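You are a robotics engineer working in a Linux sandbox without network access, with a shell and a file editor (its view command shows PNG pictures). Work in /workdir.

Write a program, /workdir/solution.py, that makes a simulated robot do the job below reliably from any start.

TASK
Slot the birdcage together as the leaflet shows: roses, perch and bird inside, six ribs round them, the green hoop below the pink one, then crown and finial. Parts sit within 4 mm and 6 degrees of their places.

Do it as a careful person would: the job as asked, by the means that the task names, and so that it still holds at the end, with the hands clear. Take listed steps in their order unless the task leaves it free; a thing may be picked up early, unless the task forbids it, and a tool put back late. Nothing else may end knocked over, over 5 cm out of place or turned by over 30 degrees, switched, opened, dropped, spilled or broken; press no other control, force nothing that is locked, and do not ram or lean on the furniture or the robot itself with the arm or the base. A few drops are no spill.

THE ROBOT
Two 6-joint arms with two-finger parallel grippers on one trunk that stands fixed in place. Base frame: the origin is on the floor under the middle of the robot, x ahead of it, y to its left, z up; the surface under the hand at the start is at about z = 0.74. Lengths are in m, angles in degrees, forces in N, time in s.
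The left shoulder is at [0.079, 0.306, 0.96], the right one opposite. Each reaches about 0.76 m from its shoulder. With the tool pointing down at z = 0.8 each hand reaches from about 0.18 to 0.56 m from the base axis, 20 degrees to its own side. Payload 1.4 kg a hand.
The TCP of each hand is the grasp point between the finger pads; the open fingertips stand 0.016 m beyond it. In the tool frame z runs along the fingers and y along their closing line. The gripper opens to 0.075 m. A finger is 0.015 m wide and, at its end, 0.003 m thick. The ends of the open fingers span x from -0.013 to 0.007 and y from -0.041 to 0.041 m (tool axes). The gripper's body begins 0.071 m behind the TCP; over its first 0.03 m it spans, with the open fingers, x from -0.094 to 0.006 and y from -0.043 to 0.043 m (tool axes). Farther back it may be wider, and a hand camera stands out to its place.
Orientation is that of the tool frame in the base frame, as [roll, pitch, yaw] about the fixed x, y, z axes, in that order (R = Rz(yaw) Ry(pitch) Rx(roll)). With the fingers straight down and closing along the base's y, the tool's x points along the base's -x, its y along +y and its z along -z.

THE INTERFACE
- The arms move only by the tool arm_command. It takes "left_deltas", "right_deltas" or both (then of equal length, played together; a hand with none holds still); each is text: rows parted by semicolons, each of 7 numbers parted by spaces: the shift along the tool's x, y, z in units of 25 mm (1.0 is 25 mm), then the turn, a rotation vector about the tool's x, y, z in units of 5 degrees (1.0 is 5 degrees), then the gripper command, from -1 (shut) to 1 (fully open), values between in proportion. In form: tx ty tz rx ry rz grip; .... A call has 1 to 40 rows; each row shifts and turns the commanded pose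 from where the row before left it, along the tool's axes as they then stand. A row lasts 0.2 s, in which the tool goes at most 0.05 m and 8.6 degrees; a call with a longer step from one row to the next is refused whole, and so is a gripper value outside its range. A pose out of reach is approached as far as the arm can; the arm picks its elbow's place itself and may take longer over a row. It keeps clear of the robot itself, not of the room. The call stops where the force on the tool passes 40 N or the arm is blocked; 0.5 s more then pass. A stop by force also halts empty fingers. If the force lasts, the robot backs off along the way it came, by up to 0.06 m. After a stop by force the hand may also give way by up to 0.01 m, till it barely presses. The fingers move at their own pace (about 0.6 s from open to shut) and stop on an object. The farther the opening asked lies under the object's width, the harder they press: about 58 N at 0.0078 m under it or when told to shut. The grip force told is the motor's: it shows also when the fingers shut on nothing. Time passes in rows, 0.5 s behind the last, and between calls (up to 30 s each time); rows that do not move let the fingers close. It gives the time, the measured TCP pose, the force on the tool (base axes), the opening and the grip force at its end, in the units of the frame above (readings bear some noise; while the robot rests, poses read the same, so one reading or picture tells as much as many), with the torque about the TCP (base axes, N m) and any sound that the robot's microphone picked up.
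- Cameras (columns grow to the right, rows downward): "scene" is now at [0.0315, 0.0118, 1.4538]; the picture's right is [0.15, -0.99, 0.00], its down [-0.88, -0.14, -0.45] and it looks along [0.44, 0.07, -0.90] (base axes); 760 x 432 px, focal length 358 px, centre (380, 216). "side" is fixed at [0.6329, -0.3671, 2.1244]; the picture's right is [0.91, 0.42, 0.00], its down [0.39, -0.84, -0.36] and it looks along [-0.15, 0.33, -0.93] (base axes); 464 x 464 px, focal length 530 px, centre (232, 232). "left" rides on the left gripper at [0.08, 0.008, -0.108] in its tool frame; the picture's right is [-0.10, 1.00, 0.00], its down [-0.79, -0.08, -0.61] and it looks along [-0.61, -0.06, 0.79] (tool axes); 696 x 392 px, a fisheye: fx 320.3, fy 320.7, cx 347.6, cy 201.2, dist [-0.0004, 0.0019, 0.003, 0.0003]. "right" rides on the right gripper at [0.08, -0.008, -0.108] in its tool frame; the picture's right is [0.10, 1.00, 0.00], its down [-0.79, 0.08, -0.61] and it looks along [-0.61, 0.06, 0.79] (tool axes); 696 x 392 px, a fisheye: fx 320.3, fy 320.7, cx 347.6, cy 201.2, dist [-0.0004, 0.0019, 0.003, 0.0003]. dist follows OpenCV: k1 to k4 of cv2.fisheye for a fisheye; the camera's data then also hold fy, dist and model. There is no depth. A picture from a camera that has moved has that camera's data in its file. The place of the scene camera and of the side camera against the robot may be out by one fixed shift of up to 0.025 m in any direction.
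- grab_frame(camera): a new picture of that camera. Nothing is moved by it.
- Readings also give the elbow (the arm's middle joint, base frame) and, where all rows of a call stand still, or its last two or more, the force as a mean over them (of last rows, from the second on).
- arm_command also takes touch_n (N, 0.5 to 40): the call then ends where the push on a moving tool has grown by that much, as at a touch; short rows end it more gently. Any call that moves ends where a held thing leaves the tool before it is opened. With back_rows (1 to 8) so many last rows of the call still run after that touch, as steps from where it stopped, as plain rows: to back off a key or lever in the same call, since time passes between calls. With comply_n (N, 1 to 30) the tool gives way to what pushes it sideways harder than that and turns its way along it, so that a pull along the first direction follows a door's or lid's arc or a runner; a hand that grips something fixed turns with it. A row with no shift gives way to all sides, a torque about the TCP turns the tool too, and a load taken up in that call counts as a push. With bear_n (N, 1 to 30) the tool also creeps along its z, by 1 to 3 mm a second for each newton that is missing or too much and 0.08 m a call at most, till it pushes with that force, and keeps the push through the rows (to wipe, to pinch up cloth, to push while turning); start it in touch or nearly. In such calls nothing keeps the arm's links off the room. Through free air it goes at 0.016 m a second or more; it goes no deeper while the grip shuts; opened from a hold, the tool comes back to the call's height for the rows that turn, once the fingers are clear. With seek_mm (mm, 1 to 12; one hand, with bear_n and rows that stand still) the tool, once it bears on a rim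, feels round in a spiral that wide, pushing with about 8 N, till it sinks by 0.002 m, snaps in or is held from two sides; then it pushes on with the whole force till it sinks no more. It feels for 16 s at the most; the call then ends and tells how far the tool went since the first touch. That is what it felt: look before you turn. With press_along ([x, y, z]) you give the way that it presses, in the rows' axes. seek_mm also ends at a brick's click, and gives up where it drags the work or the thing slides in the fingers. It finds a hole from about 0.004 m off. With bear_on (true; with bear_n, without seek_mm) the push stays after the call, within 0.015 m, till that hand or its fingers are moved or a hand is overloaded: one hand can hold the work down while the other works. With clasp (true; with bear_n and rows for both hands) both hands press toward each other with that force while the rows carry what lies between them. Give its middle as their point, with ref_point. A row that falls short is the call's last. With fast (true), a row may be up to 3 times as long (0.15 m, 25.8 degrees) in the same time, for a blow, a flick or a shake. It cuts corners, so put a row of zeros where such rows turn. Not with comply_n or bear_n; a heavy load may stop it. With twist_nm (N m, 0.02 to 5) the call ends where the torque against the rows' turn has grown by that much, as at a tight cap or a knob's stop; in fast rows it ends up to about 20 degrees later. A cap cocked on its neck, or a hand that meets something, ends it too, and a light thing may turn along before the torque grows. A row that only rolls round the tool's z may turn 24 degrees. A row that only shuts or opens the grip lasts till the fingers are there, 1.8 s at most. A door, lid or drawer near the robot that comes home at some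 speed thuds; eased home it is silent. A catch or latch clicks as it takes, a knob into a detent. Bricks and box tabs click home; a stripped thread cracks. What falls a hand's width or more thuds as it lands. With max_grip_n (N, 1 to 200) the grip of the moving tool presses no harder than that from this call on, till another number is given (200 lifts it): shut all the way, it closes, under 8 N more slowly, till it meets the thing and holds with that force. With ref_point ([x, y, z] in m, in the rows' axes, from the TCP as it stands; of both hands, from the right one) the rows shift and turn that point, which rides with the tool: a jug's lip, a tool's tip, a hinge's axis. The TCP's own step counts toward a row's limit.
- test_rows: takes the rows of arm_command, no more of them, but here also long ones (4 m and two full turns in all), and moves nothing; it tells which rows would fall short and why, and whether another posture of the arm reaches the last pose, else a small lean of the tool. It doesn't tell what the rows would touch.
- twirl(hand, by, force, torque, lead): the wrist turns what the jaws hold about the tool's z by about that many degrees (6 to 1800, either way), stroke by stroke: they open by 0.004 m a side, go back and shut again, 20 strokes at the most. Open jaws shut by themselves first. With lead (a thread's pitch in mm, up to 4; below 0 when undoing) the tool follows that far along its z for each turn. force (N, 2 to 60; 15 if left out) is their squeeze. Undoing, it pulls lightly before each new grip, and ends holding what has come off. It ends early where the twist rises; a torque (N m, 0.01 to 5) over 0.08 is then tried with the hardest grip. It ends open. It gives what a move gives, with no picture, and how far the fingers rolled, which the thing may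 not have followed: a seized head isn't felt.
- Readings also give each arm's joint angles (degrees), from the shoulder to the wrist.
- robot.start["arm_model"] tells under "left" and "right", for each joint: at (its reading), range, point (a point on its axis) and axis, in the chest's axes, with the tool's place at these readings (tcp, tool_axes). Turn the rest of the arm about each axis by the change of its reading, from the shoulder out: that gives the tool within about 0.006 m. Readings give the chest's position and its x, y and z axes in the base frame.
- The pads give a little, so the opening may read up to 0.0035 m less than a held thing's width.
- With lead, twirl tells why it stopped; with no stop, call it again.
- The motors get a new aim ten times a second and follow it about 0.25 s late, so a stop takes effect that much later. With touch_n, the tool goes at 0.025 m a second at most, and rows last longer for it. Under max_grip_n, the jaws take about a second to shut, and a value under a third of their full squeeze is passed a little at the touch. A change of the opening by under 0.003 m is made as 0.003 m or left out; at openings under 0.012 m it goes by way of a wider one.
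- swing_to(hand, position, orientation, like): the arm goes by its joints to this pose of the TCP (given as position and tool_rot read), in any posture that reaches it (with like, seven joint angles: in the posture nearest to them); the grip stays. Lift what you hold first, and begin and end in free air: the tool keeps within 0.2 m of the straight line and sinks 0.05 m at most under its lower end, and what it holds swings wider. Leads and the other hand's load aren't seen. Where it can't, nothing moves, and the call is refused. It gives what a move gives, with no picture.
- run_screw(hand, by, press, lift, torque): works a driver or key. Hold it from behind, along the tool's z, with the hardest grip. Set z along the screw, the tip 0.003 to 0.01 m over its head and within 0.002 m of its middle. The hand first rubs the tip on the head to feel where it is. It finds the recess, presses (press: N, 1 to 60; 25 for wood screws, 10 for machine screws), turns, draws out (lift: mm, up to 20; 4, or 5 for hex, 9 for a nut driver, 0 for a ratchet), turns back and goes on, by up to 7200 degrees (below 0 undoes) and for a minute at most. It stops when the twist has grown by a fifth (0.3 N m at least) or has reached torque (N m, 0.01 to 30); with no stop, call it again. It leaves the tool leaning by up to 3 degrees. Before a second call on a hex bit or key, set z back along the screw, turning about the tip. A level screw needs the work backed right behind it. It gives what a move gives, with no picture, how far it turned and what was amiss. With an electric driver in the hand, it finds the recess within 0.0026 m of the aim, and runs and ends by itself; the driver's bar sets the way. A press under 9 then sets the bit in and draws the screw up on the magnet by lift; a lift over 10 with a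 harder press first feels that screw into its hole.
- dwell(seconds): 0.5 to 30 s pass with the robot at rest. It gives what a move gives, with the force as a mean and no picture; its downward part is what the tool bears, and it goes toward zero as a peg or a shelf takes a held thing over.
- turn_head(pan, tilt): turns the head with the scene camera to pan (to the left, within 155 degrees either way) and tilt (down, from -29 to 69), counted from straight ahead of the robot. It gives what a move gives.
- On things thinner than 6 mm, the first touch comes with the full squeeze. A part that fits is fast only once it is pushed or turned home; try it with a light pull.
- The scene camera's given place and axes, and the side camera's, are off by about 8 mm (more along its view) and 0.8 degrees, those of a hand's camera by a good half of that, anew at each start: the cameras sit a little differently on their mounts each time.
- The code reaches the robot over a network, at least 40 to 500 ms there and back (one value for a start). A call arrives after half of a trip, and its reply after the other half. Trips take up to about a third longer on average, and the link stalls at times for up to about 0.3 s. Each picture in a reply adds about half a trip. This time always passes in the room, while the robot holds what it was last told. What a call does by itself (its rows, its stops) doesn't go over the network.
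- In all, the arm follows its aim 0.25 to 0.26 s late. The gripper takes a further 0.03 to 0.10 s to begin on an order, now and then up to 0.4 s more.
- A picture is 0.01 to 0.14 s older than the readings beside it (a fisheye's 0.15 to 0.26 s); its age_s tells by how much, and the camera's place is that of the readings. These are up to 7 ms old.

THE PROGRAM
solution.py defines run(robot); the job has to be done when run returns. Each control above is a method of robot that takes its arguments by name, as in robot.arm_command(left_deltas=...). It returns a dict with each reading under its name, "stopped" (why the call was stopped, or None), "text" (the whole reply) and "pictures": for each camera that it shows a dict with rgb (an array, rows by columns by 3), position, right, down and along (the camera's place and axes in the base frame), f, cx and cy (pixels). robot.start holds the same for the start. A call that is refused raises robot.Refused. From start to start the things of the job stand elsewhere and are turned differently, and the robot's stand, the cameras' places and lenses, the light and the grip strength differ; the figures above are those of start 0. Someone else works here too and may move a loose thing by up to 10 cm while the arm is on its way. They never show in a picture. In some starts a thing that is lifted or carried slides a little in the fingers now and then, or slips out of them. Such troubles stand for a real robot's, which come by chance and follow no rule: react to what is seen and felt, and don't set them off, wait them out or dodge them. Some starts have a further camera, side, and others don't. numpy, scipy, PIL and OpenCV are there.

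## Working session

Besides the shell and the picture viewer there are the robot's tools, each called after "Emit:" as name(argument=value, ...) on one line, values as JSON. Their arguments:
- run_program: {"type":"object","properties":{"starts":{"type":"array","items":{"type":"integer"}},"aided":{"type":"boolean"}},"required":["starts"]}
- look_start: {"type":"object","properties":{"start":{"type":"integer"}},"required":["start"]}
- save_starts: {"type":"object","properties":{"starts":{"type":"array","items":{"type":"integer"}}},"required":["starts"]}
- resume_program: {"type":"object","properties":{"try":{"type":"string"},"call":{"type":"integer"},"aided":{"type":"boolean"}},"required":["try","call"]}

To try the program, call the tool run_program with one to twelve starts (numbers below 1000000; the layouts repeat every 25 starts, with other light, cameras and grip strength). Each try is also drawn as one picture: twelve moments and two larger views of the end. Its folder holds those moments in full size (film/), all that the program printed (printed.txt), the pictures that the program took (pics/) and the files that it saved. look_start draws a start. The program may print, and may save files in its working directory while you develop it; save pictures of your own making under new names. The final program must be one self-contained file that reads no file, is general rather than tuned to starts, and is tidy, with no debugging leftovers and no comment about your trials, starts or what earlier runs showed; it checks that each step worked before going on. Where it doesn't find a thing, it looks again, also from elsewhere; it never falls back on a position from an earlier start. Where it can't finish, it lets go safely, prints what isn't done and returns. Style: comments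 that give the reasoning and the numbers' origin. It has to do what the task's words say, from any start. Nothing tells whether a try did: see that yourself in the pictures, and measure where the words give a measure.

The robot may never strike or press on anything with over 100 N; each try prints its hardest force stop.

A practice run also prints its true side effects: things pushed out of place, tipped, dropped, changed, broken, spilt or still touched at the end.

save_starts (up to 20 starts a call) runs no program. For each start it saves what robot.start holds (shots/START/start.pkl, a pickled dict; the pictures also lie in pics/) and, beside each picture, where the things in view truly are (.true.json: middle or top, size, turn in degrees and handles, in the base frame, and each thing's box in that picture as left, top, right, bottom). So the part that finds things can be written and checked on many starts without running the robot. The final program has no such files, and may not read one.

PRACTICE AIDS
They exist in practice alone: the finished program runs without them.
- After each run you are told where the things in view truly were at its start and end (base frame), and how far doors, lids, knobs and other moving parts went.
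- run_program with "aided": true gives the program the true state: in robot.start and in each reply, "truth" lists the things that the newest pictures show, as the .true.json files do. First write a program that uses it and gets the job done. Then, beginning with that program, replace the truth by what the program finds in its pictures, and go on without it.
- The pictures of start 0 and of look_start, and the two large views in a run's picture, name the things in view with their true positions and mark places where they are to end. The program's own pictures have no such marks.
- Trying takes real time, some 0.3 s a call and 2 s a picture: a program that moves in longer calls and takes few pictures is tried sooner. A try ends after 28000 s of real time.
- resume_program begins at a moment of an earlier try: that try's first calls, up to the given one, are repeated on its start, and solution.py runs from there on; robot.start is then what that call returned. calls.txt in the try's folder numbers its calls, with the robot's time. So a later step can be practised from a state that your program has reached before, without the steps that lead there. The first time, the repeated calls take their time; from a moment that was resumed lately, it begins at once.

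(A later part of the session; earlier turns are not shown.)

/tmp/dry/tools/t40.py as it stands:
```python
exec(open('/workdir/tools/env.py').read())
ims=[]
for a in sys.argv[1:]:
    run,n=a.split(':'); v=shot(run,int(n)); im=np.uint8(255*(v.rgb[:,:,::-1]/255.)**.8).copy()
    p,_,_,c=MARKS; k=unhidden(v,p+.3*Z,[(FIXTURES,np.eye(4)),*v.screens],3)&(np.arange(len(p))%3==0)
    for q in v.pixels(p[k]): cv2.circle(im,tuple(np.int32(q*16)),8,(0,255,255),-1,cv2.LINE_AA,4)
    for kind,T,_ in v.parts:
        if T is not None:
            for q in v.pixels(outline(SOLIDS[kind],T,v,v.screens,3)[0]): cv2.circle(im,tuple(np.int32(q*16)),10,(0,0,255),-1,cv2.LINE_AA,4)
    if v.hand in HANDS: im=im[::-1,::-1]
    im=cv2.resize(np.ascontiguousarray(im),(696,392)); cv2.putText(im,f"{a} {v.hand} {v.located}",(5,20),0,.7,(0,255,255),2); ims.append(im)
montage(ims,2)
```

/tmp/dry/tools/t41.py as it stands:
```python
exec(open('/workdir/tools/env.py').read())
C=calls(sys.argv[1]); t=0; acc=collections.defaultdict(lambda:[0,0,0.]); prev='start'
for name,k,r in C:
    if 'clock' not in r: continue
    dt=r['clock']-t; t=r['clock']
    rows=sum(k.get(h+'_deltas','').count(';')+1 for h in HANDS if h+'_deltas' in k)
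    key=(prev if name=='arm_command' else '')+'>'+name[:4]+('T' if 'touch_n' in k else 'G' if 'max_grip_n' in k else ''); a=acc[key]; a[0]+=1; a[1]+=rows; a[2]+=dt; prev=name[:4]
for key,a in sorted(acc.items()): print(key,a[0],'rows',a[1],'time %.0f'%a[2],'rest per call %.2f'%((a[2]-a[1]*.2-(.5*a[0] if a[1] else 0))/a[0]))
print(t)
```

```bash
cd /workdir && cat src/i_grasps.py src/j_find.py
```

```text
# ----------------------------------------------------------------------------------------------
# Grasps, and where each part belongs
# ----------------------------------------------------------------------------------------------

# G is the tool's pose in the part's frame. cost ranks them: 0 for a firm, plain hold, 3 for a makeshift.
Grasp = collections.namedtuple("Grasp", "G width cost")
SPARE = 18              # the jaws open by so much more than the part is wide, where there is room


def fan(centre, closing, width, cost=0.0, depths=(7,), both_ways=True, step=15):
    """All grasps that close along one line, the fingers coming from any side. depth: the line's z in the tool."""
    closing = unit(closing)
    first = unit(np.cross(closing, Z if abs(closing[2]) < 0.9 else X))
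    grasps = []
    for y in (closing, -closing)[:1 + both_ways]:
        for angle, depth in itertools.product(range(0, 360, step), depths):
            z = turn(y * angle) @ first
            x = np.cross(y, z)
            # The pad's middle lies further back in x the further up the finger it is.
            grasps.append(Grasp(pose(np.c_[x, y, z], np.array(centre) - depth * z + 0.3 * (14 - depth) * x), width,
                                cost + 0.15 * max(depth - 7, 0)))
    return grasps


def off_a_top(grasps, up, underside):
    """For a flat part that lies on the mat: these grasps raised till the fingertips end 1 mm over its underside."""
    raised = []
    for G, width, cost in grasps:
        if G[:3, 2] @ up < -0.6:
            lowest = (carry(G, [[FINGER_FRONT, 0, 16], [FINGER[0, 1], 0, 16]]) @ up).min()
            raised.append(Grasp(shifted(G, up * (underside + 1 - lowest)), width, cost + 1))
    return raised


def rib_grasps():
    """By its faces at various heights, or, less firmly, by its edges. The lower, the nearer the hold is to the tab."""
    grasps = [g for r, z, cost in ((63, 22, 0.5), (60.5, 50, 0), (59, 75, 0), (55.5, 100, 0.2), (52.5, 120, 0.8), (24, 149, 3.5))
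              for g in fan([r - SLOT_RADIUS, 0, z], Y, RIB_THICKNESS, cost, depths=(3, 9))]
    for r, z, width, cost in ((63.2, 22, 18, 2.0), (60, 58, 12.5, 1.5), (59, 75, 14, 1.5)):
        edges = fan([r - SLOT_RADIUS, 0, z], X, width, cost)
        grasps += edges + off_a_top(edges, Y, -RIB_THICKNESS / 2) + off_a_top(edges, -Y, -RIB_THICKNESS / 2)
    return grasps


def bird_grasps():
    """Across the wings; by the tail; from the peg's tip to the back; from beak to tail; by the head; or round the
    breast, one pad in the hollow behind the head."""
    grasps = fan([-1, 0, 15], Y, 22, depths=(7, 11)) + fan([-22, 0, 16.5], [0.42, 0, 0.91], 2, 3.0, depths=(9, 13))
    grasps += fan([-2, 0, 8.5], [-0.15, 0, 1], 34, 3.5, depths=(8, 12)) + fan([0, 0, 22], [1, 0, 0.15], 53, 2.2, depths=(8, 12))
    grasps += [g for yaw in (50, 70, 90, 110, 130) for g in fan([13.5, 0, 27], heading(yaw), 14, 3.5, depths=(11,))]
    spine, nape = turn(-Y * 32)[:, 0], turn(-Y * 32)[:, 2]      # a plane square to nape touches both back and head
    for lean in range(-60, 61, 15):
        around = fan([8.3, 0, 18.5], turn(spine * lean) @ nape, 23, 1.0 + abs(lean) / 100, depths=(8, 12))
        grasps += [g for g in around if abs(g.G[:3, 2] @ spine) < 0.6]
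    return grasps


def hoop_grasps(inner):
    return fan([-inner - 26, 0, 3], Y, 14, depths=(10, 13), step=5)


def without_clashes(kind, grasps):
    """Those grasps whose open fingers come in clear of the part itself, and that shut on nothing wider."""
    tree, kept = cKDTree(SOLIDS[kind].skin(1.5)), []
    for grasp in grasps:
        gaps = []
        for opening, back in ((grasp.width + 4, 0), (grasp.width + SPARE, 15), (grasp.width + SPARE, 35)):
            centres, radii = gripper_balls(round(opening))
            gaps.append(tree.query(carry(grasp.G, centres - Z * back), distance_upper_bound=50)[0] - radii)
            gaps.append(gaps[-1][centres[:, 2] < -70] - 4)          # the body keeps further off than the fingers
        if np.concatenate(gaps).min() > 0:
            kept.append(grasp)
    return kept


# A round part's twins stand in for the grasps that close the other way round.
GRASPS = {kind: without_clashes(kind, grasps) for kind, grasps in {
    "rose": fan(Z * 15.5, Y, 27, depths=(5, 9), both_ways=False, step=10),
    "perch": (fan(Z * 46.5, Y, 16, depths=(7, 11), both_ways=False, step=10)
              + fan(Z * 24, Y, 14, 1.0, depths=(7, 11), both_ways=False, step=10)
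              + fan(Z * 20.5, Z, 61, 3.0, depths=(10,), step=360)),                 # end to end
    "finial": fan(Z * 15, Y, 16, depths=(7, 11), both_ways=False, step=10),
    "crown": fan(Z * 6.5, Y, 55, depths=(10, 13), both_ways=False, step=10),
    "bird": bird_grasps(),
    "rib": rib_grasps(),
    "green hoop": hoop_grasps(GREEN_INNER),
    "pink hoop": hoop_grasps(PINK_INNER),
}.items()}

ROUND, PEGGED = ("rose", "perch", "finial", "crown"), ("rose", "perch", "bird", "rib", "finial")


def twins(kind):
    """The turns that leave a part looking the same."""
    step = 15 if kind in ROUND else 180 if "hoop" in kind else 360
    return np.array([pose(turn(Z * a)) for a in range(0, 360, step)])


def in_slot(angle):
    return pose(turn(Z * angle), heading(angle) * SLOT_RADIUS + Z * FLOOR_TOP)


def over_floor(height, yaw=0.0):
    return pose(turn(Z * yaw), Z * (FLOOR_TOP + height))


# The leaflet's order. The far ribs go in first, while the near side is still open to reach through. The hoops lie on
# the ribs' two ledges with their tabs front and back, the crown on the ribs' shoulders; the bird looks to the right.
PLACES = ([("rose", pose(p=heading(angle) * ROSE_RADIUS + Z * FLOOR_TOP)) for angle in ROSE_ANGLES]
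          + [("perch", over_floor(0)), ("bird", over_floor(51, -70))]
          + [("rib", in_slot(angle)) for angle in SLOT_ANGLES]
          + [("green hoop", over_floor(35)), ("pink hoop", over_floor(88)), ("crown", over_floor(155)),
             ("finial", over_floor(176))])
IN_RACK = [pose(turn(Z * 180), [-14.3, 145 + 46 * k, RACK_TOP]) for k in range(6)]
ON_RAILS = {"green hoop": pose(p=[10, -187, 8]), "pink hoop": pose(p=[10, -366, 8])}

# How far above its place a part first has to fit (a peg's length; for the green hoop the upper ledge, for the pink one
# where the ribs' arcs begin), and how far above it the part is free to move sideways.
ENTRY = {"rose": 8, "perch": 10, "bird": 8, "rib": 18, "green hoop": 52, "pink hoop": 24, "crown": 10, "finial": 8}
FREE = {"rose": 20, "perch": 22, "bird": 18, "rib": 28, "green hoop": 145, "pink hoop": 93, "crown": 22, "finial": 18}
# The place whose part bears a kind, where that part has play in its own seat; and the place that, once filled, shuts it in.
BEARER = {"bird": 3, "finial": 13}
SHUT_IN_BY = {"rose": 8, "perch": 4, "bird": 8, "rib": 11, "green hoop": 12, "pink hoop": 13, "crown": 14}
STAND_OFF = 35          # the hand comes in, and backs off, by this much

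# away is the direction from the tool's pose to its stand-off: back along the fingers, or else straight up.
Stance = collections.namedtuple("Stance", "cost hand grasp tool opening away")


def moved(poses, by):
    poses = np.array(poses)
    poses[..., :3, 3] += by
    return poses


def backed(poses):
    return moved(poses, -STAND_OFF * poses[..., :3, 2])


def stand_off(stance):
    return shifted(stance.tool, STAND_OFF * stance.away)


def stances(room, hand, kind, T, lift, grasps, margin=1.0, turns=None):
    """The ways in which a hand can hold a part that is at T, open there, back off, and go up by lift; best first.

    Plans are made with a margin of 1; less is asked of a hold that is already taken, or where there is no other way.
    turns are further poses of the part, relative to T, that will do as well."""
    if not grasps:
        return []
    tools = (T @ (twins(kind) if turns is None else turns))[:, None] @ np.array([g.G for g in grasps])
    which, tools = np.tile(np.arange(len(grasps)), len(tools)), tools.reshape(-1, 4, 4)
    reach = np.minimum(*(joints_for(hand, room.board @ poses)[1] for poses in (tools, moved(tools, Z * lift))))
    left = reach > 7 * margin
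    left[left] = room.roughly_clear(tools[left], 2 * margin)
    widths, itself, found = np.array([g.width for g in grasps])[which], cKDTree(carry(T, SOLIDS[kind].skin())), []

    def sieve(those, gaps, by, jaws):
        gaps = np.minimum(gaps, room.clearance(hand, moved(tools[those], by), jaws))
        return those[gaps > 2.5 * margin], gaps[gaps > 2.5 * margin]

    for width in set(widths):
        rest, least = np.nonzero(left & (widths == width))[0], 30.0
        for up, jaws in ((0, width + 6), (lift / 2, width), (lift, width)):
            rest, least = sieve(rest, least, up * Z, jaws)
        for spare, upward in itertools.product((SPARE, 10, 6), (False, True)):
            away, opening = np.where(upward, Z, -tools[:, :3, 2]), min(width + spare, WIDEST)
            use = left[rest] & (joints_for(hand, room.board @ moved(tools[rest], STAND_OFF * away[rest]))[1] > 5 * margin)
            those, gaps = rest[use], least[use]
            for back in (0, 15, STAND_OFF):
                those, gaps = sieve(those, gaps, back * away[those], opening)
                if upward and back:
                    centres, radii = gripper_balls(round(opening))
                    apart = itself.query(place_all(moved(tools[those], back * Z), centres), distance_upper_bound=40)[0] - radii
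                    those, gaps = those[apart.min(1) > 1.5], gaps[apart.min(1) > 1.5]
            for k, gap in zip(those, gaps):
                left[k], grasp = False, grasps[which[k]]
                cost = grasp.cost / 2 + (SPARE - spare) ** 2 / 45 + 0.2 * upward + 6 / gap + 25 / min(reach[k], 35)
                found.append(Stance(cost, hand, grasp, tools[k], opening, away[k]))
    return sorted(found, key=lambda s: s.cost)


def best_of_each(stances_):
    """The cheapest stance for each hand and grasp, from a list that is sorted by cost."""
    best = {}
    for stance in stances_:
        best.setdefault((stance.hand, id(stance.grasp)), stance)
    return best
# ----------------------------------------------------------------------------------------------
# Finding loose parts: patches of a part's colour, then every way that it can lie, then its outline
# ----------------------------------------------------------------------------------------------

MAIN_COLOUR = {"rose": "rose", "perch": "gold", "bird": "blue", "rib": "white", "green hoop": "green",
               "pink hoop": "pink", "crown": "gold", "finial": "white"}

# The turns in which each shape comes to rest on a level top. The bird's round body lets it roll a long way over.
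RESTS = {"rose": [Y * 0, Y * 61, Y * 145], "perch": [Y * 91, Y * 180], "finial": [Y * 0, Y * 90], "crown": [Y * 0],
         "bird": [X * side * roll for side in (-1, 1) for roll in (76, 90, 105, 120, 135)] + [Y * -46, Y * -160],
         "rib": [X * -90, X * 90], "green hoop": [Y * 0], "pink hoop": [Y * 0]}
PEG_DEPTH = {"rose": 8, "perch": 10, "bird": 8, "finial": 8}

Sighting = collections.namedtuple("Sighting", "score T covariance")
CONVINCING = 0.62       # a part in plain view scores 0.7 to 0.9, a patch that only has its colour under 0.6


def evidence(view, pixels, colours, known, depth=0.0):
    """For each colour, from 0 to 1: how far these pixels show it rather than what is known to be there.

    Where something known stands nearer than depth, or an arm is in the way, nothing can be told: 0.4."""
    eye, rays, rgb = view.T[:3, 3], view.rays(pixels), sample(view.balanced, pixels)
    ground = view.on_level(pixels, 0)
    expected = np.where(in_box(ground, MAT), COLOUR_NAMES.index("mat"), COLOUR_NAMES.index("wood"))
    nearest = np.full(len(rays), np.inf)
    for solid, T in [*known, *view.screens]:
        distance, colour = solid.cast(T, eye, rays)
        expected, nearest = np.where(distance < nearest, colour, expected), np.minimum(distance, nearest)
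    blind = (nearest < depth) | ~view.shows(pixels) | behind_balls(eye, rays, np.inf, view.arms)
    usual = likeness(rgb, expected)
    return [np.where(blind, 0.4, (likeness(rgb, c) + 0.04) / (likeness(rgb, c) + usual + 0.16)) for c in colours]


def patches(view, kind, known):
    """The middles of the patches on the table that have a part's colour and about its size, largest first."""
    solid, colour = SOLIDS[kind], COLOUR_NAMES.index(MAIN_COLOUR[kind])
    v, u = np.nonzero(likeness(cv2.GaussianBlur(view.balanced, (0, 0), 0.8), colour) > 0.4)
    ground = view.on_level(np.c_[u, v], 10)
    keep = in_box(ground, (TABLE_FRONT - 30, LEAFLET_FRONT, -650, 650))
    keep[keep] = evidence(view, np.c_[u, v][keep], [colour], known)[0] > 0.6
    mask = np.zeros((view.height, view.width), np.uint8)
    mask[v[keep], u[keep]] = 1
    mask = cv2.morphologyEx(cv2.morphologyEx(mask, cv2.MORPH_OPEN, np.ones((2, 2))), cv2.MORPH_CLOSE, np.ones((5, 5)))
    _, _, stats, middles = cv2.connectedComponentsWithStats(mask)
    mm = np.linalg.norm(view.on_level(middles[1:], 10) - view.T[:3, 3], axis=1) / view.f[0]
    share = stats[1:, 4] * mm ** 2 / (len(solid.skin()) * 2.5 ** 2 / 5)       # a shape shows about a fifth of its skin
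    fits = (share > 0.15) & (share < 6) & (mm < 2.6) & (stats[1:, 4] > 12)
    return middles[1:][fits][np.argsort(-share[fits])]


def rest_poses(kind, view, pixel):
    """Every way in which a part can lie with its middle seen at this pixel, and whether the ground there is level."""
    solid, eye, ray = SOLIDS[kind], view.T[:3, 3], view.rays(pixel)
    large, level = solid.radius > 50, 0.0
    for _ in range(2):
        spot = view.on_level(pixel, level + (3 if large else 12))
        around = support_under(spot + solid.radius * np.outer([0.3, 0.6, 0.9], heading(np.arange(0, 360, 10))).reshape(-1, 3))
        level = np.percentile(around, 96 if large else 50)
    poses = []
    for rest in RESTS[kind]:
        standing = kind in ROUND and rest[1] % 180 == 0
        height = -((solid.all_corners - solid.middle) @ turn(rest)[2]).min()
        middle = eye + ray * (level + height - eye[2]) / ray[2]
        for yaw in range(0, 1 if standing else 180 if "hoop" in kind else 360, 6 if large else 15):
            R = turn(Z * yaw) @ turn(rest)
            poses.append(pose(R, middle - R @ solid.middle))
    return np.array(poses), np.ptp(around) == 0


def in_holes(kind, view, pixel):
    """The poses of a part that stands with its peg in one of the strip's holes and is seen at this pixel."""
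    holes = [hole for hole in STRIP_HOLES if kind in PEG_DEPTH
             and np.linalg.norm(view.on_level(pixel, STRIP_TOP + SOLIDS[kind].middle[2]) - hole - SOLIDS[kind].middle) < 14]
    return [pose(turn(Z * yaw), hole) for hole in holes for yaw in range(0, 1 if kind in ROUND else 360, 15)]


class Cutout:
    """The evidence round one pixel on a coarse raster, against which a part's filled outline is scored."""

    def __init__(self, view, kind, pixel, known):
        self.view, self.solid, self.pixel = view, SOLIDS[kind], pixel
        distance = np.linalg.norm(view.on_level(pixel, 10) - view.T[:3, 3])
        cell = 2.0 if self.solid.radius > 50 else 1.2                          # mm
        self.step, self.half = cell * view.f[0] / distance, int(1.3 * self.solid.radius / cell) + 5
        self.slack, self.weight = int(0.6 * self.solid.radius / cell), 1 / distance
        grid = np.mgrid[-self.half - self.slack:self.half + self.slack + 1, -self.half - self.slack:self.half + self.slack + 1]
        self.main = COLOUR_NAMES.index(MAIN_COLOUR[kind])
        self.colours = sorted(set(self.solid.colours))
        maps = evidence(view, pixel + self.step * grid[::-1].reshape(2, -1).T, self.colours, known, distance - 25)
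        self.maps = {c: m.reshape(grid[0].shape).astype(np.float32) for c, m in zip(self.colours, maps)}

    def score(self, T, slide=True):
        """How well the part at T covers the evidence, 0 to 1, and T slid along the ground to where it does so best."""
        solid, size = self.solid, 2 * self.half + 1
        spots = (self.view.pixels(carry(T, solid.all_corners)) - self.pixel) / self.step + self.half
        pieces = np.split(np.int32(spots * 8), np.cumsum([len(c) for c in solid.corners])[:-1])
        label = np.zeros((size, size), np.uint8)
        for k in np.argsort(-np.linalg.norm(carry(T, solid.middles) - self.view.T[:3, 3], axis=1)):
            cv2.fillConvexPoly(label, cv2.convexHull(pieces[k]), int(solid.colours[k]) + 1, shift=3)
        rim = (cv2.dilate(label, np.ones((7, 7), np.uint8)) > 0) & (label == 0)
        i = j = self.slack
        if slide:
            stencil = np.float32(label == self.main + 1) - 0.5 * np.float32(rim)
            j, i = cv2.minMaxLoc(cv2.matchTemplate(self.maps[self.main], stencil, cv2.TM_CCORR))[3]
        maps = {c: m[i:i + size, j:j + size] for c, m in self.maps.items()}
        # The small pieces of another colour tell which way a part points, so they count double.
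        weights = {c: (label == c + 1) * (1 if c == self.main else 2) for c in self.colours}
        score = (sum(np.sum(weights[c] * maps[c]) for c in self.colours)
                 / (sum(map(np.sum, weights.values())) + np.sum(np.maximum(maps[self.main][rim] - 0.3, 0)) + 1))
        height = carry(T, solid.middle)[2]
        there = self.view.on_level(self.pixel + self.step * np.array([[j - self.slack, i - self.slack], [0, 0]]), height)
        return score, shifted(T, there[0] - there[1])


def about_middle(solid, T, mm, degrees):
    """A covariance given about a part's middle, told about its origin."""
    return spread_at(spread_of(mm, degrees), -T[:3, :3] @ solid.middle)


def seen_by(views, point):
    return [view for view in views if unhidden(view, point[None], view.screens, 25)[0]]


def sight_at(views, kind, pixel, known, hunches=()):
    """The likeliest pose of a part at a pixel of the first view, judged in all. hunches: poses it is thought to have."""
    solid, view = SOLIDS[kind], views[0]
    cutout, (poses, level) = Cutout(view, kind, pixel, known), rest_poses(kind, view, pixel)
    trials = [(*cutout.score(T), 0.5 if level else 3.0) for T in poses]
    trials += [(*cutout.score(T, False), 0.3) for T in in_holes(kind, view, pixel)]
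    trials = [t for t in sorted(trials, key=lambda t: -t[0])[:24] if t[0] > 0.3]
    if not trials and not hunches:
        return Sighting(0.0, None, None)
    middle = carry(hunches[0] if hunches else trials[0][1], solid.middle)
    others = [Cutout(v, kind, v.pixels(middle), known) for v in seen_by(views[1:], middle)[:2]]

    def joint(score, T):
        return np.average([score] + [c.score(T, False)[0] for c in others], weights=[c.weight for c in (cutout, *others)])

    chosen = []
    for _, T, give in sorted(trials, key=lambda t: -joint(*t[:2])):
        if len(chosen) < 4 and all(difference(kind, T, U)[1] > 25 or g != give for U, g in chosen):
            chosen.append((T, give))
    found = []
    for T, give in [*chosen, *((T, 1.0) for T in hunches)]:
        tip = 8 if kind == "bird" or give > 1 else 2.5
        fit = fit_solid(solid, T, about_middle(solid, T, [3, 3, give], [tip, tip, 8]),
                        [c.view for c in (cutout, *others)], known, tries=500)
        found.append(Sighting((fit.support + joint(cutout.score(fit.T, False)[0], fit.T)) / 2, fit.T, fit.covariance))
    return max(found, key=lambda s: s.score)


def sightings(views, kind, known, wanted):
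    """Up to so many parts of a kind that the views show and that aren't among the known things."""
    spots = [(np.linalg.norm(view.on_level(pixel, 10) - view.T[:3, 3]), k, pixel)
             for k, view in enumerate(views) for pixel in patches(view, kind, known)[:6]]
    found = []
    for _, k, pixel in sorted(spots, key=lambda s: s[0]):
        middles = [carry(s.T, SOLIDS[kind].middle) for s in found]
        if any(np.linalg.norm(views[k].on_level(pixel, m[2]) - m) < SOLIDS[kind].radius for m in middles):
            continue
        sighting = sight_at([views[k], *views[:k], *views[k + 1:]], kind, pixel, known)
        if sighting.score > CONVINCING and all(difference(kind, sighting.T, s.T)[0] > 15 for s in found):
            found.append(sighting)
        if sum(s.score > CONVINCING + 0.15 for s in found) >= wanted:
            break
    return sorted(found, key=lambda s: -s.score)[:wanted]


def difference(kind, A, B):
    """How many mm and degrees lie between two poses of a part, not counting turns that leave it the same."""
    middle = SOLIDS[kind].middle
    apart = np.linalg.norm(carry(A, middle) - carry(B, middle))
    if kind in ROUND:
        return apart, angle_between(A[:3, 2], B[:3, 2])
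    return apart, min(np.linalg.norm(step_between(A, B @ twin)[3:]) for twin in twins(kind))
```

```bash
cd /workdir && cat dev.py exp.py build.py tools/ed.py tools/env.py tools/t41.py
```

```text
"""Development harness: loads src, records every call."""
import glob,pickle,time,sys,os,traceback
os.environ['OMP_NUM_THREADS']='1'; os.environ['OPENBLAS_NUM_THREADS']='1'
for _f in sorted(glob.glob('/workdir/src/*.py')): exec(compile(open(_f).read(),_f,'exec'))
cv2.setNumThreads(1)
np.set_printoptions(precision=1,suppress=True,linewidth=200)
_log=open('log.txt','a'); _t0=time.time()
def log(*a):
    print('%5.0f'%(time.time()-_t0),*[('%.2f'%x if isinstance(x,(float,np.floating)) else x) for x in a],file=_log,flush=True)
_print=print
def print(*a,**k):
    _print(*a,**k)
    if 'file' not in k: log('PRINT',*a)
class Recorder:
    def __init__(s,robot): s._r=robot; s.start=robot.start; s.Refused=robot.Refused; s.calls=0; s.shots=0; s.last=robot.start; s.truth=robot.start.get('truth'); s.f=open('calls.pkl','ab')
    def __getattr__(s,name):
        def call(**k):
            r=getattr(s._r,name)(**k); s.calls+=1
            if r.get('truth'): s.truth=r['truth']
            pickle.dump((name,k,{a:b for a,b in r.items() if a not in('pictures','text')}),s.f); s.f.flush()
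            if name=='grab_frame':
                s.shots+=1; s.pic=r['pictures'][k['camera']]
            elif name!='test_rows':
                s.last=r; h='left' if 'left_deltas' in k else 'right'
                o={a:b for a,b in k.items() if not a.endswith('deltas')}
                snd=[l for l in r['text'].split('\n') if 'sound' in l.lower() or 'heard' in l.lower()]
                log('     #%d'%s.calls,name[:3],h[0],k.get(h+'_deltas','').count(';')+1,o or '','F',np.array(r[h+'_wrist_force']).round(0),'w %.1f/%.0fN'%(r[h+'_grip_width']*1000,r[h+'_grip_force']),r['stopped'] or '',*snd,*['SHORT %s'%v for x,v in r.items() if 'reach' in x],*['LEANT '+x for x in r if 'leant' in x])
            return r
        return call
JOB=None
def th(T): z=T[:3,2]; return '%d/%d/r%d'%(round(angle_between(z,-Z)),round(np.degrees(np.arctan2(z[1],z[0]))),round(T[2,0]*10))
def gs(s): return '%s w%s @%s %s open %s c%.1f'%(s.hand[0],s.grasp and s.grasp.width,s.grasp and carry(s.grasp.G,Z*7).round().astype(int).tolist(),th(s.tool) if s.tool is not None else '',s.opening,s.cost)
def ps(T): return 'None' if T is None else '%s tilt %.1f yaw %.1f'%(T[:3,3],angle_between(T[:3,2],Z),np.degrees(np.arctan2(T[1,0],T[0,0]))) + (' axis %.0f'%np.degrees(np.arctan2(T[1,2],T[0,2])) if T[2,2]<.95 else '')
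_look=Rig.look
def look(self,cam,things=()):
    before=self.tool(cam) if cam in HANDS else None; b0=self.anchor; v=_look(self,cam,things); r=self.robot; v.n=r.shots
    pic=dict(r.pic); pic['rgb']=np.asarray(pic['rgb'],np.uint8)
    pickle.dump(dict(pic=pic,cam=cam,read={k:x for k,x in r.last.items() if k not in('pictures','text')},T=v.T,tool=getattr(v,'tool',None),located=v.located,white=self.white[cam],opening=getattr(v,'opening',0),board=self.board,floor=self.floor,truth=r.truth,call=r.calls,
        screens=[(round(self.opening(h)),self.tool(h)) for h in HANDS],arms=v.arms,parts=[(p.kind,p.T,p.place) for p in JOB.parts],hold=JOB.hold and (JOB.hold.hand,JOB.parts.index(JOB.hold.part),JOB.hold.P)),open('shot%03d.pkl'%r.shots,'wb'))
    log('     #%d'%r.calls,'shot',r.shots,cam[0],'NOT LOCATED' if not v.located else '' if before is None else step_between(before,v.tool),'' if b0 is self.anchor else 'BOARD MOVED %s'%step_between(b0,self.anchor)); return v
Rig.look=look
def wrap(name,before=None,after=None):
    f=getattr(Job,name)
    def g(self,*a,**k):
        if before: log('  '+name,before(self,*a,**k))
        r=f(self,*a,**k)
        if after: log('   ='+name,after(self,r,*a,**k))
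        return r
    setattr(Job,name,g)
def save(J,tag):
    g=J.rig; h=J.hold
    d=dict(calls=g.robot.calls,shots=g.robot.shots,rig={k:v for k,v in vars(g).items() if k not in('robot','first_views','finger_views','error','reply')},reply={k:v for k,v in g.reply.items() if k!='pictures'},
      error={k:vars(e) for k,e in g.error.items()},parts=[{k:v for k,v in vars(p).items() if k not in('solid','views')} for p in J.parts],hold=h and dict(vars(h),part=J.parts.index(h.part)),
      job={k:v for k,v in vars(J).items() if k not in('rig','hold','parts')})
    pickle.dump(d,open('state%04d.pkl'%g.robot.calls,'wb')); return '%s [state %d] t=%.0f'%(tag,g.robot.calls,g.reply['clock'])
def restore(path,robot):
    global JOB
    d=pickle.load(open(path,'rb')); J=JOB=Job.__new__(Job); g=J.rig=Rig.__new__(Rig); vars(g).update({'anchor':d['rig']['board'],'blocked':False,**d['rig']}); g.robot=robot; g.reply=robot.last=d['reply']; g.first_views=[]; g.finger_views={h:[None]*4 for h in HANDS}
    robot.calls,robot.shots=d['calls'],d['shots']; g.error={}; vars(J).update(d['job'])
    for k,e in d['error'].items(): g.error[k]=ArmError.__new__(ArmError); vars(g.error[k]).update(e)
    J.parts=[Part(p['kind']) for p in d['parts']]
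    for p,q in zip(J.parts,d['parts']): vars(p).update(q)
    J.hold=None
    if d['hold']: J.hold=Hold.__new__(Hold); vars(J.hold).update(d['hold']); J.hold.part=J.parts[d['hold']['part']]
    return J
_init=Job.__init__
def init(self,robot):
    global JOB
    JOB=self; _init(self,robot); log('board',ps(self.rig.board))
Job.__init__=init
_n=[None]
def mark(J,n):
    if n!=_n[0]: _n[0]=n; log('FILL',n,PLACES[n][0],'t=%.0f'%J.rig.reply['clock'])
    return save(J,'')
wrap('fetch',mark); wrap('pass_on',mark); wrap('audit',lambda J:save(J,''))
_refit=Job.refit
def refit(J,p,*a):
    f=_refit(J,p,*a); log('   =refit',p.kind,'sup %.2f n %d'%(f.support,f.count),'off',(f.T-PLACES[p.place][1])[:3,3] if p.place is not None else '',np.round(difference(p.kind,PLACES[p.place][1],f.T)[1],1) if p.place is not None else ps(f.T)); return f
Job.refit=refit
wrap('pick',lambda J,p,s:'%s at %s: %s'%(p.kind,ps(p.T),gs(s)))
wrap('sight',None,lambda J,r,p,v:'%s %s'%(r,ps(p.T)))
wrap('hand_over',lambda J,m:'giver %s %s taker %s c%.1f'%(th(m.giver_tool),m.giver_tool[:3,3].round(),gs(m.taker),m.cost))
wrap('set_down',lambda J,s:gs(s)); wrap('put_down',lambda J:'')
wrap('insert',lambda J,n,s:gs(s))
wrap('search',lambda J,kind=None,earlier=():kind,lambda J,r,*a,**k:'lost %s'%[p.kind for p in J.lost()])
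wrap('watch',None,lambda J,r,h,*a:'%s %s %s'%(r,th(J.rig.tool(h)),J.rig.tool(h)[:3,3].round()))
_measure=Job.measure
def measure(J,*w):
    P=J.hold.P; r=_measure(J,*w); h=J.hold; kind=h.part.kind; T=h.part.T
    n=next((k for k in range(len(PLACES)) if not J.filling(k)),0); tip=carry(T,-Z*ENTRY[kind]*(kind in PEG_DEPTH or kind=='rib'))-J.target(n)[:3,3]
    log('   =measure sup %.2f dP %s'%(h.worth,step_between(P,h.P)),'tip %s h %.1f lean %s'%(tip[:2],T[2,3]-J.target(n)[2,3],(turn_of(swing(Z,T[:3,2]))[:2] if kind in ROUND else min((step_between(J.target(n)@t,T)[3:] for t in twins(kind)),key=np.linalg.norm))) if np.hypot(*tip[:2])<25 else ps(T))
    return r
Job.measure=measure
_fc=Job.follow_cage
def follow_cage(J,v):
    f=J.rig.floor; _fc(J,v)
    if J.rig.floor is not f: log('   CAGE MOVED',ps(J.rig.floor))
Job.follow_cage=follow_cage
_gr=grow_route
def grow_route(*a):
    r=_gr(*a); log('   RRT',r and len(r),r and '%.0f deg'%np.abs(np.diff(r,axis=0)).max(1).sum()); return r
wrap('push',lambda J,h:h)
wrap('verify',None,lambda J,r,p,n,v:'%s off %s'%(p.kind,np.round(difference(p.kind,J.target(n),p.T),1)))
PATIENCE=1500
_run=run
def run(robot):
    if robot.start['clock']>0:
        J=restore(open('/workdir/resume.txt').read().strip(),robot); J.assemble(); J.finish()
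    else: _run(robot)
"""build.py [dev]: solution.py = the src files in order; with dev, the recorder is appended."""
import glob,sys
text=''.join(open(f).read().rstrip('\n')+'\n\n\n' for f in sorted(glob.glob('/workdir/src/*.py'))).rstrip('\n')+'\n'
if 'dev' in sys.argv:
    dev=open('/workdir/dev.py').read(); dev=dev[dev.index('cv2.setNumThreads'):]
    text='import os\nos.environ["OMP_NUM_THREADS"]="1"; os.environ["OPENBLAS_NUM_THREADS"]="1"\n'+text+'\n\nimport pickle,time,sys,traceback\n'+dev+'\n'+open('/workdir/exp.py').read()+'''
_inner=run
def run(robot):
    try: _inner(Recorder(robot))
    except Exception:
        log(traceback.format_exc()); raise
'''
open('/workdir/solution.py','w').write(text); compile(text,'solution.py','exec'); print(text.count('\n'),'lines')
def edit(p, *pairs):
    p='/workdir/'+p; s=open(p).read()
    for old,new in pairs:
        if isinstance(old,tuple):
            a=s.index(old[0]); b=s.index(old[1],a) if old[1] else len(s); s=s[:a]+new+s[b:]
        else:
            assert s.count(old)==1,(p,old,s.count(old)); s=s.replace(old,new)
    open(p,'w').write(s)
import sys,glob,pickle,time,json,os
for _f in sorted(glob.glob('/workdir/src/*.py')): exec(compile(open(_f).read(),_f,'exec'))
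np.set_printoptions(precision=2,suppress=True,linewidth=200)
_o=dict(globals()); exec(open('/workdir/tools/old_board.py').read(),_o); old_locate=_o['locate_camera']
def rundir(run):
    a=str(run).split('s'); return sorted(glob.glob(f'/workdir/runs/{int(a[0]):03d}_start'+(a[1] if len(a)>1 else '*')))[0]
def load(run,n): return pickle.load(open(f'{rundir(run)}/shot{int(n):03d}.pkl','rb'))
def start(s): return pickle.load(open(f'/workdir/shots/{s}/start.pkl','rb'))
def truth(s):
    out={}
    for f in sorted(glob.glob(f'/workdir/shots/{s%25}/pics/*.true.json')):
        for t in json.load(open(f))['things']: out[(t['name'],tuple(t['centre']))]=t
    return list(out.values())
def true_board(s):
    t=[t for t in truth(s) if t['name']=='green hoop'][0]; c=np.array(t['centre'])*1000
    return pose(p=[c[0]-10,c[1]+187,746])
def read_pose(rd,h): return pose(Rotation.from_euler('xyz',rd[h+'_tool_rot'],degrees=True).as_matrix(),np.array(rd[h+'_position'])*1000)
_s=open('/workdir/tools/meas.py').read(); exec(_s[_s.index('def ortho'):_s.index('def loc6')])
def loc(run,n):
    d=load(run,n); v=View(d['pic']); B=true_board(int(rundir(run).split('start')[1])); g=inverse(B)@v.told
    r=old_locate(v,g,(12,3)); v.T=r[0] if r else g; v.ok=r is not None; v.read=d['read']; v.tool=inverse(B)@read_pose(d['read'],d['cam']) if d['cam'] in('left','right') else None; v.guess=g; v.hand=d['cam']
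    v.opening=d['read'][d['cam']+'_grip_width']*1000 if d['cam'] in HANDS else 0; balance(v)
    return v
def balance(v):
    w=white_of(v); v.balanced=v.rgb/(w if w is not None else np.float32([180,180,180])); return v
def overlay(v,items,centre,half=34,S=300,screens=(),gamma=.75,dots=True):
    c=v.pixels(centre); h=half*v.f[0]/np.linalg.norm(centre-v.T[:3,3]); k=2*h/S; sg=-1 if v.dist is not None else 1
    im=cv2.warpAffine(v.rgb[:,:,::-1].copy(),np.array([[sg*k,0,c[0]-sg*h],[0,sg*k,c[1]-sg*h]]),(S,S),flags=cv2.INTER_CUBIC|cv2.WARP_INVERSE_MAP)
    im=np.uint8(255*np.clip(im/255,0,1)**gamma).copy()
    for j,(solid,T) in enumerate(items):
        for p in (v.pixels(outline(solid,T,v,[*v.screens,*screens],2.5)[0])-c)*sg/k+S/2: cv2.circle(im,tuple(np.int32(p*16)),12,((0,0,255),(0,255,255),(255,255,0))[j%3],-1,cv2.LINE_AA,4)
    return im
def shot(run,n):
    d=load(run,n); v=View(d['pic']); v.T=d['T']; v.tool=d['tool']; v.located=d['located']; v.balanced=v.rgb/d['white']; v.opening=d['opening']; v.hand=d['cam']; v.d=d; v.n=n
    v.screens=[(gripper_solid(round(v.opening)),v.tool)] if v.tool is not None else []
    if 'screens' in d: v.screens=[(gripper_solid(o),T) for o,T in d['screens']]+[(BEAM,inverse(d['board']))]; v.arms=d['arms']; v.parts=d['parts']
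    return v
def calls(run):
    f=open(rundir(run)+'/calls.pkl','rb'); out=[]
    while True:
        try: out.append(pickle.load(f))
        except EOFError: return out

def known(v,*but): return [(WOODWORK,np.eye(4)),(FLOOR,v.d.get("floor",np.eye(4)))]+[(SOLIDS[k],T) for i,(k,T,_) in enumerate(v.parts) if T is not None and i not in but]
def ps(T): return 'None' if T is None else '%s tilt %.1f yaw %.1f'%(T[:3,3].round(1),angle_between(T[:3,2],Z),np.degrees(np.arctan2(T[1,0],T[0,0])))
def th(T): z=T[:3,2]; return '%d/%d/r%d'%(round(angle_between(z,-Z)),round(np.degrees(np.arctan2(z[1],z[0]))),round(T[2,0]*10))
def gs(s): return '%s w%s @%s %s open %s c%.1f'%(s.hand[0],s.grasp and s.grasp.width,s.grasp and carry(s.grasp.G,Z*7).round().astype(int).tolist(),th(s.tool) if s.tool is not None else '',s.opening,s.cost)
def montage(ims,cols=4,name='a'):
    ims=list(ims)
    while len(ims)%cols: ims.append(0*ims[0])
    cv2.imwrite('/workdir/v/%s.png'%name,np.vstack([np.hstack(ims[i:i+cols]) for i in range(0,len(ims),cols)]))
exec(open('/workdir/tools/env.py').read())
import io,contextlib
os.chdir('/tmp')
_d=open('/workdir/dev.py').read(); exec(_d[_d.index('def restore'):_d.index('_init=Job')])
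class R: Refused=KeyError
def state(run,n): return restore('%s/state%04d.pkl'%(rundir(run),n),R())
```

```bash
cd /workdir && cat tools/t46.py; echo ------; cat tools/t48.py; echo ------; cat tools/t66.py; echo -----; cat tools/lg.sh; echo ----; cat tools/t40.py
```

```text
# kinematic dry run with travel. usage: t46.py [-v] layouts...
exec(open('/workdir/tools/env.py').read())
PIC=start(0)['pictures']; BASE={h:View(PIC[h]) for h in HANDS}
class Bot:
    Refused=KeyError
    def __init__(s,st): s.T={h:read_pose(st,h) for h in HANDS}; s.w=dict.fromkeys(HANDS,75.); s.block=dict.fromkeys(HANDS,0.); s.clock=0; s.n=0; s.rows=0; s.trace=[]
    def reply(s):
        r=dict(stopped=None,clock=s.clock)
        for h in HANDS: r.update({h+'_position':s.T[h][:3,3]/1000,h+'_tool_rot':Rotation.from_matrix(s.T[h][:3,:3]).as_euler('xyz',degrees=True),h+'_grip_width':s.w[h]/1000,h+'_wrist_force':[0,0,1]})
        return r
    def arm_command(s,**k):
        h='left' if 'left_deltas' in k else 'right'; rows=np.array([x.split() for x in k[h+'_deltas'].split(';')],float)
        for r in rows:
            assert np.linalg.norm(r[:3])*25<50 and np.linalg.norm(r[3:6])*5<8.6
            s.T[h]=s.T[h]@pose(turn(r[3:6]*5),r[:3]*25); s.w[h]=max((r[6]+1)*37.5,s.block[h]); s.trace.append((h,s.T[h]))
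            if joints_for(h,s.T[h])[1]<-1: print('  OUT OF REACH',h,joints_for(h,s.T[h]))
        s.clock+=.2*len(rows)+.8; s.n+=1; s.rows+=len(rows); return s.reply()
class NoError:
    last_joints=np.zeros(6)
    def true_pose(s,r): return r,np.eye(6)
    def reading_for(s,T): return T
    def moved_to(s,r): pass
class FakeRig(Rig):
    def __init__(s,n,board):
        s.robot=Bot(start(n)); s.reply=s.robot.reply(); s.board=s.anchor=board; s.blocked=False; s.floor=np.eye(4); s.error={h:NoError() for h in HANDS}; s.mount=MOUNT; s.aim={h:s.reading(h) for h in HANDS}; s.asked=dict.fromkeys(HANDS,WIDEST); s.pics=0
    def look(s,h,things=()):
        v=copy.copy(BASE[h]); s._expect(h,v); v.located=True; s.pics+=1; return v
def levelled(k,T): return at_rest(k,T,T[:3,3]+Z*100)
def gs(s): return '%s w%d @%s %s o%d c%.1f'%(s.hand[0],s.grasp.width,str(carry(s.grasp.G,Z*7).round().astype(int).tolist()).replace(' ',''),th(s.tool),s.opening,s.cost)
_fw=find_way; _gr=grow_route
def grow_route(*a):
    t=time.time(); r=_gr(*a); print('[RRT %s %s %.0fs]'%(r and len(r),r and round(np.abs(np.diff(r,axis=0)).max(1).sum()),time.time()-t),end=' '); return r
def find_way(*a):
    if len(a)==8: print('[HALF]',end=' ')
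    return _fw(*a)
class Dry(Job):
    def __init__(s,n):
        d=pickle.load(open('/workdir/layouts/%d.pkl'%n,'rb')); s.rig=FakeRig(n,d['board']); s.hold=None; s.failed=[]; s.audit_due=False; s.parts=[Part(k) for k,_ in PLACES]; s.n=n; s.last=None; s.t0=time.time()
        for k,T in d['parts']+[('rib',T) for T in IN_RACK]+list(ON_RAILS.items()): s.lost(k)[0].T=levelled(k,T)
        for h in HANDS: s.park(h)
    def sight(s,p,v): p.T=levelled(p.kind,p.T); return True
    def refit(s,p,*a): return Fit(p.T,np.eye(6),.9,100,.9)
    def follow_cage(s,v): pass
    def measure(s,*w):
        h=s.hold; g=s.rig; T=g.tool(h.hand)@h.P
        if s.goal is not None and T[2,3]<s.goal: g.robot.T[h.hand]=shifted(g.robot.T[h.hand],Z*(s.goal-T[2,3])); g.reply=g.robot.reply(); g.aim[h.hand]=g.reading(h.hand)
        s.things(); return [s.look(c) for c in (h.hand,*w)]
    goal=None
    def close_on(s,p,st): s.rig.robot.block[st.hand]=st.grasp.width; h=Job.close_on(s,p,st); s.rig.robot.block[OTHER[st.hand]]=0; return h
    def let_go(s,st): s.rig.robot.block[st.hand]=0; Job.let_go(s,st)
    def fetch(s,n):
        if n!=s.last: print('\n%d %s t%d/%ds:'%(s.n,PLACES[n][0][:6],s.rig.robot.clock,time.time()-s.t0),end=' '); s.last=n
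        Job.fetch(s,n)
    def pick(s,p,st): print('PICK',p.kind[0],gs(st),end=' '); Job.pick(s,p,st)
    def hand_over(s,m): print('-> meet %.1f'%m.cost,th(m.giver_tool),gs(m.taker),end=' '); Job.hand_over(s,m)
    def set_down(s,st): print('-> down',th(st.tool),end=' '); Job.set_down(s,st)
    def insert(s,n,st):
        print('-> in',th(st.tool),'o%d c%.1f'%(st.opening,st.cost),end=' '); s.goal=s.target(n)[2,3]
        try: Job.insert(s,n,st)
        finally: s.goal=None
    def watch(s,*a):
        r=Job.watch(s,*a)
        if not r: print('[NO WATCH]',end=' ')
        return r
    def search(s,kind=None,earlier=()): raise SystemExit('search')
    def regain(s):
        s.tr=getattr(s,'tr',0)+1; Job.regain(s)
        if s.tr>6: raise SystemExit('too many')
def fit_solid(solid,T,*a,**k): return Fit(T,np.eye(6),.9,100,.9)
if __name__=='__main__':
  for n in [int(a) for a in sys.argv[1:] if a.isdigit()]:
    J=Dry(n)
    try: J.assemble(); J.finish()
    except SystemExit as e: print(e)
    b=J.rig.robot; print('\n%d DONE %d/15 clock %d calls %d rows %d pics %d cpu %d'%(n,sum(p.place is not None for p in J.parts),b.clock,b.n,b.rows,J.rig.pics,time.time()-J.t0),flush=True)
------
# smoke test: replays the pictures of a run into the present code. usage: t48.py RUN state...
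exec(open('/workdir/tools/t46.py').read().split("class NoError")[0])
import traceback
os.chdir('/tmp')
_d=open('/workdir/dev.py').read(); exec(_d[_d.index('def restore'):_d.index('_init=Job')])
run_=sys.argv[1]
class Replay(Bot):
    def __init__(s): s.n=s.rows=0; s.trace=[]; s.clock=0; s.block=dict.fromkeys(HANDS,0.)
    def set(s,rd): s.T={h:read_pose(rd,h) for h in HANDS}; s.w={h:rd[h+'_grip_width']*1000 for h in HANDS}
    def grab_frame(s,camera):
        for k in range(s.shots+1,s.shots+6):
            d=load(run_,k)
            if d['cam']==camera: break
        else: raise SystemExit('no shot')
        s.shots=k; s.set(d['read']); J.rig.reply=s.reply(); J.rig.aim={h:J.rig.reading(h) for h in HANDS}; print('shot',k,camera[0],end='; ')
        return dict(pictures={camera:d['pic']})
_co=Job.close_on
def close_on(s,p,st): s.rig.robot.block[st.hand]=st.grasp.width; h=_co(s,p,st); s.rig.robot.block[OTHER[st.hand]]=0; return h
Job.close_on=close_on
_lg=Job.let_go
def let_go(s,st): s.rig.robot.block[st.hand]=0; _lg(s,st)
Job.let_go=let_go
_m=Job.measure
def measure(s,*w):
    r=_m(s,*w); print('measure %.2f'%s.hold.worth,[v.located for v in r],ps(s.hold.part.T)); return r
Job.measure=measure
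for n in map(int,sys.argv[2:]):
    R=Replay(); J=restore('%s/state%04d.pkl'%(rundir(run_),n),R) if False else None
    d=pickle.load(open('%s/state%04d.pkl'%(rundir(run_),n),'rb')); d.setdefault('job',{}); d['rig'].setdefault('floor',np.eye(4)); d['job'].setdefault('failed',[]); d['job'].setdefault('audit_due',False)
    if d['hold']: d['hold'].setdefault('plain',True); d['hold'].setdefault('worth',1.); d['hold'].setdefault('troubles',0)
    pickle.dump(d,open('/tmp/st.pkl','wb')); J=restore('/tmp/st.pkl',R); R.set(J.rig.reply); J.failed=[]
    if J.hold: R.block[J.hold.hand]=J.hold.width
    number=next(k for k in range(15) if not J.filling(k)); print('\n== state',n,number,PLACES[number][0])
    try:
        for _ in range(4):
            if J.filling(number): break
            try: J.pass_on(number) if J.hold else J.fetch(number)
            except Trouble as e: print('TROUBLE',e); J.regain(); break
        if not J.hold: J.audit(); print('audit',[(p.kind,p.amiss) for p in J.parts if p.place is not None])
    except SystemExit as e: print(e)
    except Exception: traceback.print_exc()
------
# localisation by the cage, on shots that were not located (or all with -a)
exec(open('/workdir/tools/env.py').read())
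import re
for run_ in sys.argv[1:]:
    for l in open(rundir(run_)+'/log.txt'):
        m=re.search(r'shot (\d+) ([lr]) NOT LOC',l)
        if not m: continue
        v=shot(run_,int(m[1])); d=v.d; things=known(v); cage=[things[1]]+[(SOLIDS[k],T) for k,T,pl in v.parts if pl is not None]
        cov=2*spread_of(1.5,.3)+spread_of(2,.3); T0=v.T; t=time.time()
        a=locate_camera(v,cov,things,things[1][1]); b=locate_camera(v,cov,things,things[1][1],cage); t=time.time()-t
        out=[]
        for off in ([8,0,0],[0,8,0],[0,0,8]):
            v.T=shifted(T0,np.array(off)); c=locate_camera(v,cov,things,things[1][1],cage); out.append('%.2f/%.1f'%(c.support,np.linalg.norm(step_between(b.T,c.T)[:3])))
        v.T=T0; aim=np.array([0,0,d['parts'][d['hold'][1]][1][2,3]]) if d['hold'] else np.zeros(3)
        print(run_,m[1],m[2],len(cage),'mat %.2f n%d | cage %.2f n%d'%(a.support,a.count,b.support,b.count),'at work',(carry(b.T@inverse(T0),aim)-aim).round(1),'sd',np.sqrt(np.diag(spread_at(b.covariance,aim-b.T[:3,3]))[:3]).round(1),*out,'%.1fs'%t)
-----
#!/bin/bash
# lg.sh RUN START from_call to_call : log between two call numbers
awk -v a=$3 -v b=$4 '{ if (match($0,/#[0-9]+ /)) n=substr($0,RSTART+1,RLENGTH-2)+0; if (n>=a && n<=b) print substr($0,7,'${5:-150}') }' /workdir/runs/$(printf %03d $1)_start$2/log.txt | sed 's/  */ /g'
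----
exec(open('/workdir/tools/env.py').read())
ims=[]
for a in sys.argv[1:]:
    raw=a.endswith('r'); run,n=a.rstrip('r').split(':'); v=shot(run,int(n)); im=np.uint8(255*(v.rgb[:,:,::-1]/255.)**.8).copy()
    h=v.d['hold']
    for i,(kind,T,_) in enumerate([] if raw else v.parts):
        if h and h[1]==i: T=v.d['screens'][HANDS.index(h[0])][1]@h[2]
        if T is not None:
            for q in v.pixels(outline(SOLIDS[kind],T,v,v.screens,4)[0]): cv2.circle(im,tuple(np.int32(q*16)),8,(0,0,255),-1,cv2.LINE_AA,4)
    if v.hand in HANDS: im=im[::-1,::-1]
    im=cv2.resize(np.ascontiguousarray(im),(696,392)); cv2.putText(im,f"{a} {v.hand} {v.located}",(5,20),0,.7,(0,255,255),2); ims.append(im)
montage(ims,2)
```

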